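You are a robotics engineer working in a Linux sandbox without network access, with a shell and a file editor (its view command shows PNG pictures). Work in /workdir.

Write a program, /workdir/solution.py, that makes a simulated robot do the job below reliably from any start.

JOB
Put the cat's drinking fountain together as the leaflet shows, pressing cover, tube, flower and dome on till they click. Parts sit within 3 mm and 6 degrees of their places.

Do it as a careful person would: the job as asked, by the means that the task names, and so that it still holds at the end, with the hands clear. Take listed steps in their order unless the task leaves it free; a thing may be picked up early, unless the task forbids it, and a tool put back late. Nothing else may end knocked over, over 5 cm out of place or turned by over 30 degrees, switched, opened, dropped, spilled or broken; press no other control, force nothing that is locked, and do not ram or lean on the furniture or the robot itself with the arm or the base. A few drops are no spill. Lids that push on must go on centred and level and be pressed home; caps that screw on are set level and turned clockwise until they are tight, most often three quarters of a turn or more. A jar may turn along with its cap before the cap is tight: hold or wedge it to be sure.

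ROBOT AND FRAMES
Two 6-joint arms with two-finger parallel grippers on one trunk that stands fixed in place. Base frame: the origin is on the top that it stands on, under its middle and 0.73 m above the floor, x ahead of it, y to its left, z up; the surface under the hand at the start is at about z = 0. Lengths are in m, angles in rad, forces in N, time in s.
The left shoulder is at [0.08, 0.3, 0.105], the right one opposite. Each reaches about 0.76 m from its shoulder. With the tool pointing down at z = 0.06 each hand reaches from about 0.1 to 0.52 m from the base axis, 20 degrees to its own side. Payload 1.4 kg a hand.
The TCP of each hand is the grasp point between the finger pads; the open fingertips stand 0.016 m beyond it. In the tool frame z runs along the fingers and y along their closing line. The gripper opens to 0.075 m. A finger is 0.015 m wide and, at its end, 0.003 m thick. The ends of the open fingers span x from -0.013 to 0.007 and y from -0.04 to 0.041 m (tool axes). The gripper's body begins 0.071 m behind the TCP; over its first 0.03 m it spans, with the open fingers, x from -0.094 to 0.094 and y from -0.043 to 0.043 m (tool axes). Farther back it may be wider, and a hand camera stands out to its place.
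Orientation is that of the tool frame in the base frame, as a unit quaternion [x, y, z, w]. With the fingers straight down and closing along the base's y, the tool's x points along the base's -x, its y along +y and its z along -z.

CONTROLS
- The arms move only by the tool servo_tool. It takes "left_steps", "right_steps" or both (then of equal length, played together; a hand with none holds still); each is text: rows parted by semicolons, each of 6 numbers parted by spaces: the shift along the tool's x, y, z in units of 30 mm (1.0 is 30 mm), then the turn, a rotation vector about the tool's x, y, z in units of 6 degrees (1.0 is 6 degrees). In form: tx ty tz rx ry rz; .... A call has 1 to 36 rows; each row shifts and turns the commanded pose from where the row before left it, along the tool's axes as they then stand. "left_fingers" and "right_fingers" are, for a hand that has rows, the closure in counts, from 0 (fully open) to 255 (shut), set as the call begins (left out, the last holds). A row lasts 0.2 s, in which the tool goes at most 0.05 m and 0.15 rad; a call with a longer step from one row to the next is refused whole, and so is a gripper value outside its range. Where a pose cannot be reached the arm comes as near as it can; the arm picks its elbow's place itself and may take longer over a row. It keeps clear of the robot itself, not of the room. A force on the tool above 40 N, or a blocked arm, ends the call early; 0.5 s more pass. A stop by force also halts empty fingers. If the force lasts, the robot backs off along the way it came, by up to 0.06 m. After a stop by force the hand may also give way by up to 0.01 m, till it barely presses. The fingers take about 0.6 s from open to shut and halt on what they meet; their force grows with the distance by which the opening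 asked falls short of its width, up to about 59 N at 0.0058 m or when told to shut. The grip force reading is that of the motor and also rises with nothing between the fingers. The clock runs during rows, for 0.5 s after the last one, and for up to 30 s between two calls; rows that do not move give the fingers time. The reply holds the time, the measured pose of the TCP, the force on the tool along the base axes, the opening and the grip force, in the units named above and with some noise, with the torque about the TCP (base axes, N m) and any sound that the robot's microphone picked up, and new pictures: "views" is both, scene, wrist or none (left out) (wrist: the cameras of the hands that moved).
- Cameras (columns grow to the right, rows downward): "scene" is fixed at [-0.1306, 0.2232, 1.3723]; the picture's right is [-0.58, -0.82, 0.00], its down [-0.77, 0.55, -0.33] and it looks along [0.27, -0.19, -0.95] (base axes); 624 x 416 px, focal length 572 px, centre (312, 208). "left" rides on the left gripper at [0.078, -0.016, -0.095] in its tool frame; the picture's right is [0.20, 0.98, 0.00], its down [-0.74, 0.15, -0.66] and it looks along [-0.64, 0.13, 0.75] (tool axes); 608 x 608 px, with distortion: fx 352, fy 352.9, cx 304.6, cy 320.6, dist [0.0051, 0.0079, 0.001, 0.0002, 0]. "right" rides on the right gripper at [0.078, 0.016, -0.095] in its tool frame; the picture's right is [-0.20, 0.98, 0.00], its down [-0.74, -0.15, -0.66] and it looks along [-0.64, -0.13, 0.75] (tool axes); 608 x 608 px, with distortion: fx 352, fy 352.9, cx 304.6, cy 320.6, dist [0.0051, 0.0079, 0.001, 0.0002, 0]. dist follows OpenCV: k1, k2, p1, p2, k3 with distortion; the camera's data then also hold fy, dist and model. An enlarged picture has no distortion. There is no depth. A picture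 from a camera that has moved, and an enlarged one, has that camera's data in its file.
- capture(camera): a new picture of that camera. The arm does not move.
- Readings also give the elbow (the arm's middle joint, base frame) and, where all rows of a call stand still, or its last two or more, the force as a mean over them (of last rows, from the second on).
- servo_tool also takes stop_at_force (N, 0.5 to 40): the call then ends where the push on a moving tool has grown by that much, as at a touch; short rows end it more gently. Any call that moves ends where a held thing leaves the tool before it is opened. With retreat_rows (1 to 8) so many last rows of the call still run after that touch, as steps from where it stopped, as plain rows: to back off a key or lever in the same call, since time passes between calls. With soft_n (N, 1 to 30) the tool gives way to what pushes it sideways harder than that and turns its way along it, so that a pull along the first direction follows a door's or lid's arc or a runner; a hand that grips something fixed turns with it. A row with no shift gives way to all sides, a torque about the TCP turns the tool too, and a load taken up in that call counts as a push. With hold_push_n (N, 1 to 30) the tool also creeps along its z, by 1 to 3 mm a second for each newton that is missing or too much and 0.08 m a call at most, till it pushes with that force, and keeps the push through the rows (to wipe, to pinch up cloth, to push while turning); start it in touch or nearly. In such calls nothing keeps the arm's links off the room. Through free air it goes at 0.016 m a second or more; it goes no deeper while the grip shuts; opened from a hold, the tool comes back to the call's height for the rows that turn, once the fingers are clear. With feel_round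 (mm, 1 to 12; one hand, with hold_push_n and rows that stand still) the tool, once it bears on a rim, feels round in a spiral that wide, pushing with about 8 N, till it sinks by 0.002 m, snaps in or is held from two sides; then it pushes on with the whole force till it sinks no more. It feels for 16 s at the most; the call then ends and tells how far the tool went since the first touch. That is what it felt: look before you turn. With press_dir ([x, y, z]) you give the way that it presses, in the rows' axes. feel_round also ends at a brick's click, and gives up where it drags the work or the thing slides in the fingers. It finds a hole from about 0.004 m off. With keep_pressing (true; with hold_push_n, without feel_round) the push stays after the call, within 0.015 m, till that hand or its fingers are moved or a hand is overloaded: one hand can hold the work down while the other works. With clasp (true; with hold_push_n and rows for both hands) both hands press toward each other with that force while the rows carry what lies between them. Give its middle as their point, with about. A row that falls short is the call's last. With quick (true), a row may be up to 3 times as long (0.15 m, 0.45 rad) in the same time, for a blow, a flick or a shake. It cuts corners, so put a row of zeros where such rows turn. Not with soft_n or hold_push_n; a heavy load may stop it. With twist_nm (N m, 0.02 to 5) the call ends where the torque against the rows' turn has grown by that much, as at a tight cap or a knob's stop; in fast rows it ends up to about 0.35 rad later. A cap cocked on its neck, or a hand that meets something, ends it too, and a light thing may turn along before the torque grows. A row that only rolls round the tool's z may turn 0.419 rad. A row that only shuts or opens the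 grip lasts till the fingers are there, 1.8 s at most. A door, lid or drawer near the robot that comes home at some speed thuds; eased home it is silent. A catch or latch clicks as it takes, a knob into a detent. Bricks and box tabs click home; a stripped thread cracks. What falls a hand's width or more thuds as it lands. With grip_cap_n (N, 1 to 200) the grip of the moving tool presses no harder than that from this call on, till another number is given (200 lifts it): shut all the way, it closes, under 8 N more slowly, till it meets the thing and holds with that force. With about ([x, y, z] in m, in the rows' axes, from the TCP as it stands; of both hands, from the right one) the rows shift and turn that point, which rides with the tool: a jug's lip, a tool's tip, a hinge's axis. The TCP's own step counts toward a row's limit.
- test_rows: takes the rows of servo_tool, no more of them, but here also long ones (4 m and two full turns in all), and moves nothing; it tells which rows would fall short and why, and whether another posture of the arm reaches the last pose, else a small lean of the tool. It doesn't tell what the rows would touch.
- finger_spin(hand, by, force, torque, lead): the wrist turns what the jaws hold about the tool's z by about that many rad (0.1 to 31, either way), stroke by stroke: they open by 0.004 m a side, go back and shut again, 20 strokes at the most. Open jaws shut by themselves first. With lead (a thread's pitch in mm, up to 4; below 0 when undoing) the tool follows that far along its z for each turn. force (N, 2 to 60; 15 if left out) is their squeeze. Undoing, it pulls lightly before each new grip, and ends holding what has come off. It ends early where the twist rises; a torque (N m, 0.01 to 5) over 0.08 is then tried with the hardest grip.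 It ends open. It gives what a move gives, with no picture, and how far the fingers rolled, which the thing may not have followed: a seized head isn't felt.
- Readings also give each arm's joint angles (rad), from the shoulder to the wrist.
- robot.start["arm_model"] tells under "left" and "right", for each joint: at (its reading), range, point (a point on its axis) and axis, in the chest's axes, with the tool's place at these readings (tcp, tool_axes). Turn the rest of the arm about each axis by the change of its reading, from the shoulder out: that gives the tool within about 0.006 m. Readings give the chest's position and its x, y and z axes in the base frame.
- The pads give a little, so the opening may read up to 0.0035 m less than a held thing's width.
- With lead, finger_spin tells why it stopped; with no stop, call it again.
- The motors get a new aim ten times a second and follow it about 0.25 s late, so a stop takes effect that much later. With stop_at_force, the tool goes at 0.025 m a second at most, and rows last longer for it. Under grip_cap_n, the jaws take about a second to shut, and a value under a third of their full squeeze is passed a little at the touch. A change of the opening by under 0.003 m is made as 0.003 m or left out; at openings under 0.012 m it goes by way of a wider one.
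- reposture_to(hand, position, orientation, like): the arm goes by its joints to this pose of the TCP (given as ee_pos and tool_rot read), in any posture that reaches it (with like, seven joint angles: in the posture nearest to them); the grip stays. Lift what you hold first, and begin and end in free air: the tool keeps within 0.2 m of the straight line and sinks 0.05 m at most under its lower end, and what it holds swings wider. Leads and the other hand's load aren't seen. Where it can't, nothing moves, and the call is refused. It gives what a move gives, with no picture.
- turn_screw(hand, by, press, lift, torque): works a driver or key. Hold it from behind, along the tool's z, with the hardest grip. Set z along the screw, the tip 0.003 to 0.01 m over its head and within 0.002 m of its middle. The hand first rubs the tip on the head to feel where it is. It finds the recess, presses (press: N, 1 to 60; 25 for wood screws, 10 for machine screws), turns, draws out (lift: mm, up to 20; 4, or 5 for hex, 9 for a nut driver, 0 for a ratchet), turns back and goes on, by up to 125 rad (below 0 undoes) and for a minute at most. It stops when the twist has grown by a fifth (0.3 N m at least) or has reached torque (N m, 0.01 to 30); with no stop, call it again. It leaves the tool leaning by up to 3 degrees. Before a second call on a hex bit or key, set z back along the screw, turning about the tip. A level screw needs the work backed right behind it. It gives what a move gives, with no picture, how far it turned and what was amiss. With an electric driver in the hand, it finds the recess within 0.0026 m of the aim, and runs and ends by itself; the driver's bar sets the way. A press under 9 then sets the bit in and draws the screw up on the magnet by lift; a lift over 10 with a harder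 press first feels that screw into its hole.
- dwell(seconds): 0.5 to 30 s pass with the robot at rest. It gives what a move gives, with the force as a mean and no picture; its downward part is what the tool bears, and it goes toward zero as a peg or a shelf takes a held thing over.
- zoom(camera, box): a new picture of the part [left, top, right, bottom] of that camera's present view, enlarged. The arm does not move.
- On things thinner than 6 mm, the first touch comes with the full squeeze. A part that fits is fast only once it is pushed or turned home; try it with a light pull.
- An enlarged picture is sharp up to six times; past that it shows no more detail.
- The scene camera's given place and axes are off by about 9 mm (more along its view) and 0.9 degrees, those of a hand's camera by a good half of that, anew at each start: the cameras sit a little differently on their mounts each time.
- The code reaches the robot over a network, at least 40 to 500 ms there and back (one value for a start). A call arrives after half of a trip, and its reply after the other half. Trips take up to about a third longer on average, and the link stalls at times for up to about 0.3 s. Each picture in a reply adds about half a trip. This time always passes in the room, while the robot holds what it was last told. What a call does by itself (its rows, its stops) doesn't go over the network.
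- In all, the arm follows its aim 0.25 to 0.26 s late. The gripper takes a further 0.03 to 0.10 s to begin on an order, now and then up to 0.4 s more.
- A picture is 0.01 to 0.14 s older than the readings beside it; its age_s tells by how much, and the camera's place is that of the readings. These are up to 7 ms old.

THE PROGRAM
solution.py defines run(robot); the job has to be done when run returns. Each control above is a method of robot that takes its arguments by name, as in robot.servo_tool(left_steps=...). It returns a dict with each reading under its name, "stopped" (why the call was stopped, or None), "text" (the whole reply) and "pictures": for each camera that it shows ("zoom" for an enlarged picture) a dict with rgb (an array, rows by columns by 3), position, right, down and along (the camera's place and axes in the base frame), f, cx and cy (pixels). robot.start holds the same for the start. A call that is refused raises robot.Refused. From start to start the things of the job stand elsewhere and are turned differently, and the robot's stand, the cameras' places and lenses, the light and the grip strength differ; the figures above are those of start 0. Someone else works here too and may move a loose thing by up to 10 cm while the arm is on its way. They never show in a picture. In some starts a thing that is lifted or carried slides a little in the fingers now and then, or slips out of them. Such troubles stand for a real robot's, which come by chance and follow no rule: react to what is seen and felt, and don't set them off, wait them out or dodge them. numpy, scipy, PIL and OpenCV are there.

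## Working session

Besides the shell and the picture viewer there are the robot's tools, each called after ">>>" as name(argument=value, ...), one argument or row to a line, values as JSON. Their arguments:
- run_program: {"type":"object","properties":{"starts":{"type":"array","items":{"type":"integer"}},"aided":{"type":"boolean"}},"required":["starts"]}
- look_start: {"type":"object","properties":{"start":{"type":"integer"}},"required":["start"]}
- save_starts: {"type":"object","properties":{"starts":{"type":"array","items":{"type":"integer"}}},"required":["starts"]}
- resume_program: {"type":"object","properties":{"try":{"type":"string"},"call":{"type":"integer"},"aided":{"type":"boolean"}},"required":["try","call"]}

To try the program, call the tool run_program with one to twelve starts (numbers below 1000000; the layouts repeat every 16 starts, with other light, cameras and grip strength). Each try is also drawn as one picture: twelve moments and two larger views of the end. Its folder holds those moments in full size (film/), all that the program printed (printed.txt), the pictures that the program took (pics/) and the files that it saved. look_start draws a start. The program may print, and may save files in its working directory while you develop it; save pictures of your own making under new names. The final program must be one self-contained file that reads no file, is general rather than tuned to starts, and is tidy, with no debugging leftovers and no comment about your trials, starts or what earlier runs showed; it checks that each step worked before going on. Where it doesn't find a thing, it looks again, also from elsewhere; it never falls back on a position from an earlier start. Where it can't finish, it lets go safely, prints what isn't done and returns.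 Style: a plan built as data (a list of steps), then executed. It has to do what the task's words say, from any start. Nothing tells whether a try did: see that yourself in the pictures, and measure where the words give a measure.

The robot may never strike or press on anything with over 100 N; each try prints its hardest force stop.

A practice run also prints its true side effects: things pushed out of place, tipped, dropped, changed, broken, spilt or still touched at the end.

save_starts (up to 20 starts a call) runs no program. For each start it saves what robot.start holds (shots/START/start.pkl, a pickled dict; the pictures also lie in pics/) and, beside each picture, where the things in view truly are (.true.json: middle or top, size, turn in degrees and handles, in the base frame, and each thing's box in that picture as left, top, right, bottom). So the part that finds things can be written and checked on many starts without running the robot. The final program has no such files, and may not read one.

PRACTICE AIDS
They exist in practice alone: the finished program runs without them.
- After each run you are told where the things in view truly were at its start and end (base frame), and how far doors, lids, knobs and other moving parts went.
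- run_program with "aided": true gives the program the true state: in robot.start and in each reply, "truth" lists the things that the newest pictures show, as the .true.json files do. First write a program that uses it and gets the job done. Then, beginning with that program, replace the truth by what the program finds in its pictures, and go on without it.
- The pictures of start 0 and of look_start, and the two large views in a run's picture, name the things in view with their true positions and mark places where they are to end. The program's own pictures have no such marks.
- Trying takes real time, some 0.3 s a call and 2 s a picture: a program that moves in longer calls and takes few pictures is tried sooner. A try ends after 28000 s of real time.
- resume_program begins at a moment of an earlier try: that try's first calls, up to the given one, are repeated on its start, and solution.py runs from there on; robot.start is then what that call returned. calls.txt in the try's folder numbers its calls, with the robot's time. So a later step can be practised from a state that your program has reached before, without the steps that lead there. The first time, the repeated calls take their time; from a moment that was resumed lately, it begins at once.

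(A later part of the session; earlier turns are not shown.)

```bash
cd /workdir && ls && wc -l src/*.py && cat build.sh && grep -n "NOTE\|SHOT" src/*.py | wc -l && grep -n "NOTE\|SHOT" src/*.py
```

```text
all.txt
build.sh
dev
pics
runs
shots
solution.py
src
src_ctx10
src_ctx11
src_ctx7
src_ctx9
start0
    89 src/00_head.py
   183 src/10_shape.py
    50 src/15_parts.py
   142 src/20_view.py
   115 src/25_fit.py
   494 src/30_arm.py
   185 src/40_find.py
   190 src/45_room.py
   157 src/50_space.py
   227 src/55_scout.py
   238 src/60_handle.py
   480 src/70_build.py
  2550 total
#!/bin/bash
# build.sh [extra files...] : concatenates src into dev/lib.py and solution.py
cd /workdir; cat src/*.py > dev/lib.py; cat src/*.py "$@" > solution.py
26
src/30_arm.py:246:        NOTE("test", self.name, len(postures), text[:200]) if row else None
src/30_arm.py:259:                NOTE("cut", re.findall(".*out of reach.*", reply["text"]))
src/30_arm.py:335:            NOTE("cut", re.findall(".*out of reach.*", reply["text"]))
src/30_arm.py:348:            NOTE("still", self.force.tolist())
src/30_arm.py:386:            NOTE("soft", asked, self.gap)
src/30_arm.py:469:        NOTE("grip", self.held, fit, [view], between(self.grip, grip))
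src/55_scout.py:154:            NOTE("doubtful", thing, fit, [])
src/55_scout.py:159:        NOTE("inspect", thing, fit, views[-1:])
src/55_scout.py:176:            NOTE("fountain", found)
src/55_scout.py:205:                NOTE("suspect", thing, fit, [])
src/55_scout.py:226:def NOTE(*a):
src/60_handle.py:133:        NOTE("take", thing, fit, [view], between(pose, fit.pose))
src/60_handle.py:139:        NOTE("reached", between(arm.tool, tool))
src/60_handle.py:142:        NOTE("gap", arm.gap)
src/60_handle.py:189:            NOTE("meeting", posture.round(2).tolist(), grasp.posture.round(2).tolist(), grasp.merit)
src/70_build.py:140:        SHOT("compare", view, [(thing.shape, fit.pose), (guide.shape, base.pose)], others, round(fit.support, 2), fit.count, round(base.support, 2), base.count, mouth - seen, between(pose, counted))
src/70_build.py:168:        NOTE("refer", len(fits), between(seat.pose, pose))
src/70_build.py:198:            NOTE("check", miss)
src/70_build.py:225:                SHOT("gauge", view, [(part.shape, top.pose), (seat.shape, foot.pose)], others, top.support, top.count, foot.support, foot.count, float((under - foot.pose)[2, 3] / MM), "elev", float(np.arcsin(unit(view.eye - foot.pose[:3, 3])[2]) / DEG), between(part.pose, top.pose))
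src/70_build.py:349:        NOTE("measure", between(self.pose, pose), "to home", between(self.home, pose))
src/70_build.py:378:            NOTE("miss", miss)
src/70_build.py:392:            NOTE("entered", between(self.home, self.pose), arm.force.tolist())
src/70_build.py:412:                NOTE("sunk", height, self.height)
src/70_build.py:427:                    NOTE("push", force, arm.clicked, between(self.home, self.pose), arm.force.tolist())
src/70_build.py:432:        NOTE("set", between(self.home, self.pose), arm.force.tolist())
src/70_build.py:439:def SHOT(*a):
```

```bash
cd /workdir && cat src/00_head.py src/30_arm.py
```

```text
"""Puts the cat's drinking fountain together, part by part, as its leaflet shows.

The parts are found and measured in the hand cameras' pictures by fitting edge models
to them. Each part is picked up, measured again in the fingers, lined up over its seat,
set or pressed down and then checked. Lengths are in metres unless marked as mm.
"""
import re
from contextlib import suppress
from dataclasses import dataclass, field, replace
from functools import cached_property, lru_cache, partial
from itertools import cycle, islice

import cv2
import numpy as np
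from scipy.ndimage import median_filter
from scipy.optimize import least_squares
from scipy.sparse.csgraph import dijkstra
from scipy.spatial import ConvexHull, cKDTree
from scipy.spatial.transform import Rotation

MM = 0.001
DEG = np.pi / 180
X, Y, Z = np.eye(3)


# ---------------------------------------------------------------- poses

def turn(vector):
    return cv2.Rodrigues(np.asarray(vector, float))[0]


def turn_vector(rotation):
    return Rotation.from_matrix(rotation).as_rotvec()


def frame(position=(0, 0, 0), rotation=np.eye(3)):
    pose = np.eye(4)
    pose[:3, :3], pose[:3, 3] = rotation, position
    return pose


def inverse(pose):
    return frame(-pose[:3, :3].T @ pose[:3, 3], pose[:3, :3].T)


def carry(pose, points):
    return np.asarray(points) @ pose[:3, :3].T + pose[:3, 3]


def unit(vector):
    return vector / (np.linalg.norm(vector, axis=-1, keepdims=True) + 1e-12)


def angle(a, b):
    return np.arctan2(np.linalg.norm(np.cross(a, b)), np.dot(a, b))


def swing(a, b):
    """The shortest rotation that takes direction a to direction b."""
    return turn(unit(np.cross(a, b)) * angle(a, b))


def nudged(pose, step):
    """The pose shifted by step[:3] and turned in place by step[3:], in the outer axes."""
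    return frame(pose[:3, 3] + step[:3], turn(step[3:]) @ pose[:3, :3])


def shifted(pose, shift):
    return frame(pose[:3, 3] + shift, pose[:3, :3])


def levelled(pose, height=None):
    """The pose stood upright, and put at a height if one is given."""
    position = [*pose[:2, 3], pose[2, 3] if height is None else height]
    return frame(position, swing(pose[:3, 2], Z) @ pose[:3, :3])


def between(a, b):
    """The step that nudges pose a to pose b."""
    return np.r_[b[:3, 3] - a[:3, 3], turn_vector(b[:3, :3] @ a[:3, :3].T)]


def blend(a, b, share):
    return nudged(a, between(a, b) * share)


def polar(radius, angles):
    return np.stack([radius * np.cos(angles), radius * np.sin(angles)], -1)



# ---------------------------------------------------------------- the arms

class Mishap(Exception):
    """Something did not go as it should; the step may be tried again."""


class NoWay(Mishap):
    """A move was not begun, as the arm cannot get there."""


class Linkage:
    """The geometry of one arm; works on many postures at once."""

    def __init__(self, rest, limits, points, axes, tool):
        self.rest, self.limits, self.points, self.axes, self.tool = rest, limits, points, axes, tool
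        self.crosses = np.cross(np.eye(3), axes[:, None])

    def bent(self, errors):
        """The same arm with offsets on its six joints, a lean of its base (two angles) and a
        shift of the tool in the posture of rest."""
        lean = frame(rotation=turn([*errors[6:8], 0]))
        lean[:3, 3] = self.tool[:3, 3] - carry(lean, self.pose(self.rest + errors[:6])[:3, 3])
        lean[:3, 3] += errors[8:11]
        return Linkage(self.rest - errors[:6], self.limits, carry(lean, self.points),
                       self.axes @ lean[:3, :3].T, lean @ self.tool)

    def chain(self, postures):
        """The tool's poses, and a point and the direction of each joint's axis."""
        turned = (postures - self.rest)[..., None, None]
        moves = np.zeros((*postures.shape, 4, 4)) + np.eye(4)
        moves[..., :3, :3] += (np.sin(turned) * self.crosses
                               + (1 - np.cos(turned)) * (self.crosses @ self.crosses))
        moves[..., :3, 3] = self.points - (moves[..., :3, :3] @ self.points[..., None])[..., 0]
        for joint in range(1, 6):
            moves[..., joint, :, :] = moves[..., joint - 1, :, :] @ moves[..., joint, :, :]
        points = (moves[..., :3, :3] @ self.points[..., None])[..., 0] + moves[..., :3, 3]
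        axes = (moves[..., :3, :3] @ self.axes[..., None])[..., 0]
        return moves[..., 5, :, :] @ self.tool, points, axes

    def pose(self, postures):
        if len(postures) > 4000:
            return np.vstack([self.pose(batch) for batch in np.array_split(postures, 100)])
        return self.chain(postures)[0]

    def solve(self, goals, seeds=None):
        """Postures for the given tool poses, and for each whether it is in reach."""
        goals = np.reshape(goals, (-1, 4, 4))
        postures = self.guess(goals) if seeds is None else np.zeros((len(goals), 6)) + seeds
        low, high = self.limits[:, 0] + JOINT_MARGIN, self.limits[:, 1] - JOINT_MARGIN
        weights = np.array([1, 1, 1, 0.2, 0.2, 0.2])
        todo = np.arange(len(goals))
        for _ in range(25):
            tools, points, axes = self.chain(postures[todo])
            turns = turn_vector(goals[todo, :3, :3] @ tools[:, :3, :3].transpose(0, 2, 1))
            errors = np.c_[goals[todo, :3, 3] - tools[:, :3, 3], turns] * weights
            slopes = np.dstack([np.cross(axes, tools[:, None, :3, 3] - points), axes]) * weights
            steps = np.linalg.solve(slopes @ slopes.transpose(0, 2, 1) + 2e-5 * np.eye(6),
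                                    slopes @ errors[..., None])[..., 0]
            postures[todo] += steps / np.maximum(1, np.abs(steps).max(1, keepdims=True) / 0.5)
            todo = todo[np.linalg.norm(errors, axis=1) > 5e-5]
            if not len(todo):
                break
        reached = np.all((postures > low) & (postures < high), 1)
        reached[todo] = False
        return postures, reached

    def guess(self, goals):
        """Postures that face the goals, with the wrist rolled about right."""
        wrist = carry(inverse(self.tool), self.points[4] + self.axes[4]
                      * ((self.points[5] - self.points[4]) @ self.axes[4]))
        outward = (goals[:, :3, :3] @ wrist + goals[:, :3, 3] - self.points[0]) * [1, 1, 0]
        left = np.cross(Z, outward)
        roll = np.arctan2(-np.sum(goals[:, :3, 0] * left, 1), np.sum(goals[:, :3, 1] * left, 1))
        postures = np.tile(self.rest, (len(goals), 1))
        postures[:, 0] = np.arctan2(outward[:, 1], outward[:, 0]) * np.sign(self.axes[0, 2])
        postures[:, 5] = roll * np.sign(self.axes[5, 2])
        return postures


JOINT_MARGIN = 0.03
FRICTION = np.array([5, 10, 7, 6, 6, 7]) * 1e-3     # how far each joint trails its command
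STIFFNESS = np.array([80, 80, 80, 10, 10, 10])      # N m per rad
SHOULDER = np.eye(6)[1]
SHAKE = 0.016 * (-0.75) ** np.arange(7)             # a dying wiggle that frees the joints
FULL_GAP = 0.075
ARM_RADIUS = 0.045
JOINT_SWEEP = np.array([0.4, 0.4, 0.35, 0.25, 0.2, 0.1])    # about how far a joint swings the hand
PAD = np.array([1, 0, 12]) * MM         # the point between the fingertips that takes hold

# One finger, in tool axes, with y counted outward from its gripping face.
FINGER_TIP = [(7, 0, 16), (-5, 0, 16), (7, 3, 14), (-5, 3, 14),
              (7, 0, -13), (7, 8, -13), (-30, 0, -13), (-30, 6, -13)]
FINGER_ROOT = [(7, 0, -13), (7, 8, -13), (-30, 0, -13), (-30, 6, -13),
               (7, 0, -71), (7, 28, -60), (-90, 0, -66), (-90, 10, -66), (-90, 10, -71)]
FINGER_OUTLINE = [[(7.05, 3.12, 13.1), (7.02, 7.39, -10.8)], [(7.27, 8.48, -14.8), (7.26, 22, -47)],
                  [(5, 0, 15), (-4, 0, 14.9)], [(-8.19, -0.48, 10.15), (-51.54, 2.36, -37.4)]]
PALM = box((-94, 8), (-48, 48), (-105, -69))
WRIST = box((-82, -6), (-38, 38), (-215, -105))
CAMERA = box((8, 100), (-40, 40), (-125, -71))


def span(start, end):
    """About how far the hand travels between postures."""
    return np.linalg.norm((end - start) * JOINT_SWEEP, axis=-1)


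def sweep(start, end, spacing=0.012):
    """Postures along the straight way between two, the last one included."""
    return np.linspace(start, end, int(span(start, end) / spacing) + 2)[1:]


def both_fingers(points, gap):
    return [(np.array(points) + [0, gap / 2 / MM, 0]) * [1, side, 1] for side in (-1, 1)]


@lru_cache(None)
def hand_blocks(gap_mm):
    fingers = [Block(corners) for piece in (FINGER_TIP, FINGER_ROOT)
               for corners in both_fingers(piece, gap_mm * MM)]
    return [*fingers, PALM, WRIST, CAMERA]


@lru_cache(None)
def hand_skin(gap_mm):
    return np.vstack([block.skin((3 if k < 2 else 8) * MM)
                      for k, block in enumerate(hand_blocks(gap_mm))])


class Arm:
    """One arm with its gripper and camera. Poses are true ones, as far as they are known."""

    def __init__(self, robot, name, room):
        self.robot, self.name, self.room = robot, name, room
        model = robot.start["arm_model"][name]
        self.joints = np.linalg.norm(model["axis"], axis=1) > 0.5
        rest, limits, points, axes = (np.array(model[key])[self.joints]
                                      for key in ("at", "range", "point", "axis"))
        chest = np.array(robot.start["chest position"])
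        tool = frame(model["tcp"] + chest, upright(np.transpose(model["tool_axes"])))
        self.told = self.true = Linkage(rest, limits, points + chest, unit(axes), tool)
        self.side = np.sign(points[0, 1])
        self.mount_error = self.finger_mount = np.eye(4)
        self.held = self.hold = self.grip = None    # the thing in the fingers, how, and at what pose
        self.read(robot.start)
        self.lens = robot.start["pictures"][name]
        self.mount = inverse(self.reading) @ camera_pose(self.lens)
        self.other = None
        self.clicked = False                # whether a click has been heard in this arm's moves
        self.failures = []                  # postures from which something went wrong
        self.aim = self.reading             # where the present command would bring the reading

    def read(self, reply):
        value = lambda key: np.array(reply[f"{self.name}_{key}"])
        self.reading = frame(value("ee_pos"), Rotation.from_quat(value("tool_rot")).as_matrix())
        self.posture = value("joint angles")[self.joints]
        self.gap = float(value("finger_gap"))
        self.force = value("contact_force")

    def corrected(self, posture, reading, linkage=None):
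        return (linkage or self.true).pose(posture) @ inverse(self.told.pose(posture)) @ reading

    @property
    def tool(self):
        return self.corrected(self.posture, self.reading)

    @property
    def eye(self):
        return (self.tool @ self.mount_error @ self.mount)[:3, 3]

    @property
    def blocks(self):
        return hand_blocks(round(self.gap / MM))

    def bad_luck(self, postures):
        """For each posture, about how many things have gone wrong from there."""
        return sum(1.5 * np.exp(-np.sum((postures - failure) ** 2, 1) / 0.1) for failure in self.failures)

    def posture_at(self, heading, radius, height, pitch, roll):
        """The posture that holds the tool so, seen from the arm's base; angles in degrees,
        counted toward the other arm."""
        facing = turn(-self.side * heading * DEG * Z)
        rotation = facing @ turn(-pitch * DEG * Y) @ turn(-self.side * roll * DEG * Z) @ turn(np.pi * Y)
        position = self.told.points[0] * [1, 1, 0] + facing @ [radius, 0, height]
        postures, reached = self.told.solve(frame(position, rotation))
        if not reached[0]:
            raise NoWay(f"the {self.name} arm cannot take that posture")
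        return postures[0]

    def rows(self, postures, pace):
        """The rows that lead from the present aim through the postures, and the pose after each."""
        rows, poses, here = [], [], self.aim
        for pose in self.told.pose(np.array(postures)):
            step = between(here, pose)
            count = int(max(np.linalg.norm(step[:3]), np.linalg.norm(step[3:]) / 3.5) / pace) + 1
            for _ in range(count):
                rows.append((step.reshape(2, 3) / count @ here[:3, :3] / [[0.03], [6 * DEG]]).ravel())
                here = nudged(here, step / count)
                poses.append(here)
        return rows, poses

    def steps(self, rows):
        text = "; ".join(" ".join(f"{value:.4f}" for value in row) for row in rows)
        return {f"{self.name}_steps": text}

    def send(self, rows, **options):
        try:
            reply = self.robot.servo_tool(**self.steps(rows), **options)
        except self.robot.Refused as refusal:
            raise Mishap(f"a move of the {self.name} arm was refused ({refusal})") from None
        self.clicked |= "snap" in str(reply.get("heard"))
        for arm in self, self.other:
            arm.read(reply)
        for arm in self, self.other:
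            if arm.held and arm.gap < min(arm.hold.width / 2, arm.hold.width - 3) * MM:
                raise arm.slipped()
        return reply

    def slipped(self):
        """Notes that the held thing is gone; gives the mishap to be raised."""
        self.aim, thing = self.reading, self.let_go()
        thing.lose()
        return Mishap(f"the {thing.kind} has slipped out of the fingers")

    def take_hold(self, thing, hold, grip):
        """Notes that a thing is now in the fingers."""
        self.held, self.hold, self.grip, thing.pose = thing, hold, thing.right_way_up(grip), None
        if not hold.squeeze:
            thing.shape = Oval(SHAPES[thing.kind], (self.gap / MM + 0.4) / hold.width)
            self.grip = grip @ frame(rotation=swing(Y, grip[1, :3]))

    def let_go(self):
        """Notes that the held thing now stands by itself."""
        thing, self.held = self.held, None
        thing.pose, thing.shape = self.tool @ self.grip, SHAPES[thing.kind]
        return thing

    def obstacle(self, postures):
        """Asks the robot which is the first of the postures that it could not get to, if any."""
        try:
            text = self.robot.test_rows(**self.steps(self.rows(postures, np.inf)[0]))["text"]
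        except self.robot.Refused:
            return 0
        row = re.search(r"row (\d+)", text)
        NOTE("test", self.name, len(postures), text[:200]) if row else None
        return int(row[1]) - 1 if row else None

    def follow(self, postures):
        """Moves through the postures."""
        rows, poses = self.rows(postures, 0.04)
        for first in range(0, len(rows), 36):
            reply = self.send(rows[first:first + 36])
            if "left the tool" in str(reply["stopped"]):
                return self.go_on(postures)
            self.aim = poses[first:first + 36][-1]
            short = np.linalg.norm(between(self.aim, self.reading)[:3]) > 0.025
            if short or reply["stopped"] or "out of reach" in reply["text"]:
                NOTE("cut", re.findall(".*out of reach.*", reply["text"]))
                self.aim = self.reading
            if short or reply["stopped"]:
                raise Mishap(f"the {self.name} arm's move ended early ({reply['stopped']})")

    def go_on(self, postures):
        """Takes up a move that was broken off for a lost load, unless the load is really lost."""
        self.aim = self.reading
        for arm in self, self.other:
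            if arm.held:
                arm.measure_grip()
        done = np.argmin(span(self.posture, np.array(postures)))
        if done + 1 < len(postures):
            self.follow(postures[done + 1:])

    def line(self, goal):
        """Postures along the straight line to a tool pose."""
        start, step = self.tool, between(self.tool, goal)
        count = int(max(np.linalg.norm(step[:3]) / 0.012, np.linalg.norm(step[3:]) / 0.08)) + 1
        poses = [nudged(start, step * (k + 1) / count) for k in range(count)]
        postures, reached = self.true.solve(poses, self.posture)
        if not reached[-1]:
            raise NoWay(f"the {self.name} arm cannot reach where it should go")
        return postures

    def glide(self, goal):
        """A short straight move, with the command leading each joint by its friction."""
        postures = self.line(goal)
        lead = FRICTION * np.tanh((postures - self.posture) / 0.004)
        self.follow([*(postures + lead), postures[-1] + lead[-1]])

    def miss(self, goal, spot):
        """How far a spot that rides with the tool is from where a goal would put it: in height,
        and otherwise once the shoulder has swung it to the right height."""
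        _, points, axes = self.true.chain(self.posture)
        miss = between(self.tool @ spot, goal @ spot)
        swung = np.r_[np.cross(axes[1], (self.tool @ spot)[:3, 3] - points[1]), axes[1]]
        return miss - swung * miss[2] / swung[2] * [1, 1, 0, 1, 1, 1]

    def settle(self, goal, within=1.0 * MM, spot=np.eye(4)):
        """Brings the tool to rest at a pose in free air nearby; what counts is a spot of it."""
        for draws in range(9):
            postures = self.line(goal)
            self.follow([*postures, *(postures[-1] + SHAKE[:, None]), postures[-1]])
            miss = np.linalg.norm(self.miss(goal, spot) * [1, 1, 0.15, 0.025, 0.025, 0.02])
            self.aim = blend(self.aim, self.reading, np.clip(miss / (3 * MM), 0.35, 0.8))
            if miss < within:
                return
            if draws > 1 and miss > 5 * MM and np.linalg.norm(self.force) > 12:
                raise Mishap(f"something is in the way of the {self.name} hand")

    def reach(self, goal, within=1.0 * MM):
        """Glides to a pose close to things, and makes up for what it is left short."""
        self.glide(goal)
        for _ in range(3):
            miss = between(self.tool, goal)
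            if np.linalg.norm(miss[:3]) < within:
                return
            self.nudge(miss * 0.8)

    def nudge(self, step):
        """Moves the command by a step, without regard to where the tool is."""
        self.urge(self.told.solve(nudged(self.aim, step), self.posture)[0][0])

    @property
    def command(self):
        return self.told.solve(self.aim, self.posture)[0][0]

    def urge(self, posture):
        """Gently moves the command to a posture, whether or not the arm is free to follow."""
        rows, poses = self.rows([*sweep(self.command, posture, 0.005)[-30:], posture], 0.01)
        self.aim = poses[-1]
        reply = self.send(rows)
        if "left the tool" in str(reply["stopped"]):
            self.go_on([posture])
        elif reply["stopped"] or "out of reach" in reply["text"]:
            NOTE("cut", re.findall(".*out of reach.*", reply["text"]))
            self.aim = self.reading
            raise Mishap(f"the {self.name} arm's push ended early ({reply['stopped']})")

    def levers(self, point):
        """How far a point that rides with the tool sinks for each joint's turn."""
        _, points, axes = self.true.chain(self.posture)
        return np.cross(axes, point - points) @ -Z

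    def bear(self, tool, point, force):
        """Holds the tool at a pose while it presses straight down, through a point."""
        if np.linalg.norm(between(self.aim, self.reading)[:3]) > 0.07:
            self.send(np.zeros((2, 6)))
            NOTE("still", self.force.tolist())
            if self.force[2] < 11:      # the robot has given up a command so far from the tool
                self.aim = self.reading
        self.urge(self.true.solve(tool, self.posture)[0][0] + force * self.levers(point) / STIFFNESS)

    def tip_down(self, depth):
        """The turn of the shoulder alone that sinks the tool by that much."""
        return SHOULDER * depth / (self.levers(self.tool[:3, 3]) @ SHOULDER)

    def rise(self, height):
        """Lifts the tool straight up; the shoulder makes up for what that leaves it short."""
        goal = shifted(self.tool, Z * height)
        try:
            self.glide(goal)
        except NoWay:
            self.aim = self.reading
        for _ in range(4):
            short = (goal - self.tool)[2, 3]
            if short < 3 * MM:
                return
            self.urge(self.command - self.tip_down(short))
        raise Mishap(f"the {self.name} hand does not come up")

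    def set_fingers(self, gap, squeeze=200):
        fingers = {f"{self.name}_fingers": int(np.clip(255 * (1 - gap / FULL_GAP), 0, 255))}
        for _ in range(3):
            if not self.send(np.zeros((4 if gap else 7, 6)), grip_cap_n=squeeze, **fingers)["stopped"]:
                return
            self.aim = self.reading

    def close_on(self, hold):
        """Closes the fingers on a thing; on a soft one only so far that it is just dented."""
        if hold.squeeze:
            return self.set_fingers(0, hold.squeeze)
        wanted = asked = hold.opening(-1.9)
        for _ in range(5):
            self.set_fingers(asked + 5 * MM)
            self.set_fingers(asked)
            NOTE("soft", asked, self.gap)
            if abs(self.gap - wanted) < 0.6 * MM:
                return
            asked += 0.7 * (wanted - self.gap)

    def camera(self, tool):
        """The hand's camera, if the tool stood at this pose."""
        camera = Camera(self.lens)
        camera.pose = tool @ self.mount_error @ self.mount
        camera.blockers = [(block, tool) for block in self.blocks[:5]] + self.other.bodies()
        return camera

    def bodies(self):
        """The hand and what it holds, as they stand."""
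        tool = self.tool
        load = [(self.held.shape, tool @ self.grip)] if self.held else []
        return [(block, tool) for block in self.blocks] + load

    def bones(self, postures):
        """Points along the middle of the upper arm and the forearm."""
        joints = self.true.chain(postures)[1]
        shares = np.linspace(0, 1, 9)[:, None]
        return np.concatenate([joints[..., k, None, :] * (1 - shares) + joints[..., k + 1, None, :] * shares
                               for k in (1, 2)] + [joints[..., 4:5, :]], -2)

    def cloud(self):
        """Points all over the arm and what it holds."""
        ball = unit(np.random.default_rng(0).standard_normal((60, 3))) * ARM_RADIUS
        load = [carry(self.grip, self.held.shape.skin)] if self.held else []
        return np.vstack([carry(self.tool, np.vstack([hand_skin(round(self.gap / MM)), *load])),
                          (self.bones(self.posture)[:, None] + ball).reshape(-1, 3)])

    @cached_property
    def lookouts(self):
        """A large stock of postures in which the camera looks down at the table."""
        low, high = self.told.limits.T + [[0.08], [-0.08]]
        low, high = np.maximum(low, [-2.2, -1.1, 0.3, 0, 1, -2]), np.minimum(high, [2.2, 1.6, 2.6, 2, 2.1, 2])
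        postures = np.random.default_rng(0).uniform(low, high, (150000, 6))
        tools = self.told.pose(postures)
        radius = np.linalg.norm(tools[:, :2, 3] - self.told.points[0, :2], axis=1)
        useful = ((tools[:, 2, 3] > 0.07) & (tools[:, 2, 3] < 0.3) & (tools[:, 2, 2] < -0.55)
                  & (radius > 0.17) & (radius < 0.48) & (tools[:, 0, 3] > 0.02)
                  & (tools[:, 0, 3] < 0.44) & (np.abs(tools[:, 1, 3]) < 0.38))
        return postures[useful]

    def look(self, points=None):
        """A picture: the whole view, or enlarged to show the given points of the room."""
        if points is None:
            return self.view_of(self.robot.capture(camera=self.name)["pictures"][self.name])
        camera = self.camera(self.tool)
        pixels, size = camera.project(points), camera.size
        low, high = np.clip(pixels.min(0), 0, size), np.clip(pixels.max(0), 0, size)
        side = int(np.clip((high - low).max() + 16, size.min() / 5, size.min()))
        corner = np.clip((low + high - side) / 2, 0, size - side).astype(int)
        reply = self.robot.zoom(camera=self.name, box=[*corner.tolist(), *(corner + side).tolist()])
        return self.view_of(reply["pictures"]["zoom"])

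    def view_of(self, picture):
        view = View(picture)
        view.arm, view.posture, view.reading, view.blocks = self, self.posture, self.reading, self.blocks
        view.mount = inverse(self.reading) @ camera_pose(picture)
        view.strangers = self.other.bodies()
        self.place_view(view)
        return view

    def place_view(self, view):
        tool = self.corrected(view.posture, view.reading)
        view.pose = tool @ self.mount_error @ view.mount
        view.blockers = [(block, tool) for block in view.blocks[:5]] + view.strangers

    def measure_grip(self):
        """Looks at what the hand holds, to see how it sits in the fingers."""
        shape, tool, fits = self.held.shape, self.tool, []
        view = self.look(surround(shape, tool @ self.grip, 8 * MM))
        lever = tool[:3, :3] @ (PAD - self.grip[:3, 3])
        for slack in 1, 2.5, 4:
            doubt = doubt_along(tool[:3, :3], np.array([2 * slack, 0.5, 2 * slack]) * MM,
                                np.array([1.5, 5 * slack, 1.5]) * DEG, lever)
            fits.append(locate([view], shape, tool @ self.grip, doubt, self.room.solids()))
            if fits[-1].support > 0.48:
                break
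        fit = max(fits, key=lambda fit: fit.support)
        grip = inverse(tool) @ fit.pose
        NOTE("grip", self.held, fit, [view], between(self.grip, grip))
        slide = np.linalg.norm(carry(grip @ inverse(self.grip), PAD) - PAD)
        if not self.hold.squeeze and (fit.support < 0.3 or slide > 0.013):
            raise self.slipped()
        if fit.support > 0.4:
            self.grip = grip

    def measure_mount(self):
        """Finds how the camera sits on the hand from where its own open fingers show."""
        outline = Shape(marks=[line for piece in FINGER_OUTLINE for line in both_fingers(piece, self.gap)],
                        fold=1)
        views = [self.look(), self.look(carry(self.tool, outline.corners))]
        for view in views:
            view.blockers = []
        doubt = doubt_of(4 * MM, 0.4 * DEG, 0.4 * DEG)
        fit = locate(views, outline, self.tool, doubt)
        self.mount_error = self.finger_mount = inverse(fit.pose) @ self.tool @ self.mount_error
        return fit.support


def upright(matrix):
    return Rotation.from_matrix(matrix).as_matrix()


def camera_pose(picture):
    return frame(picture["position"], upright(np.c_[picture["right"], picture["down"], picture["along"]]))
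```

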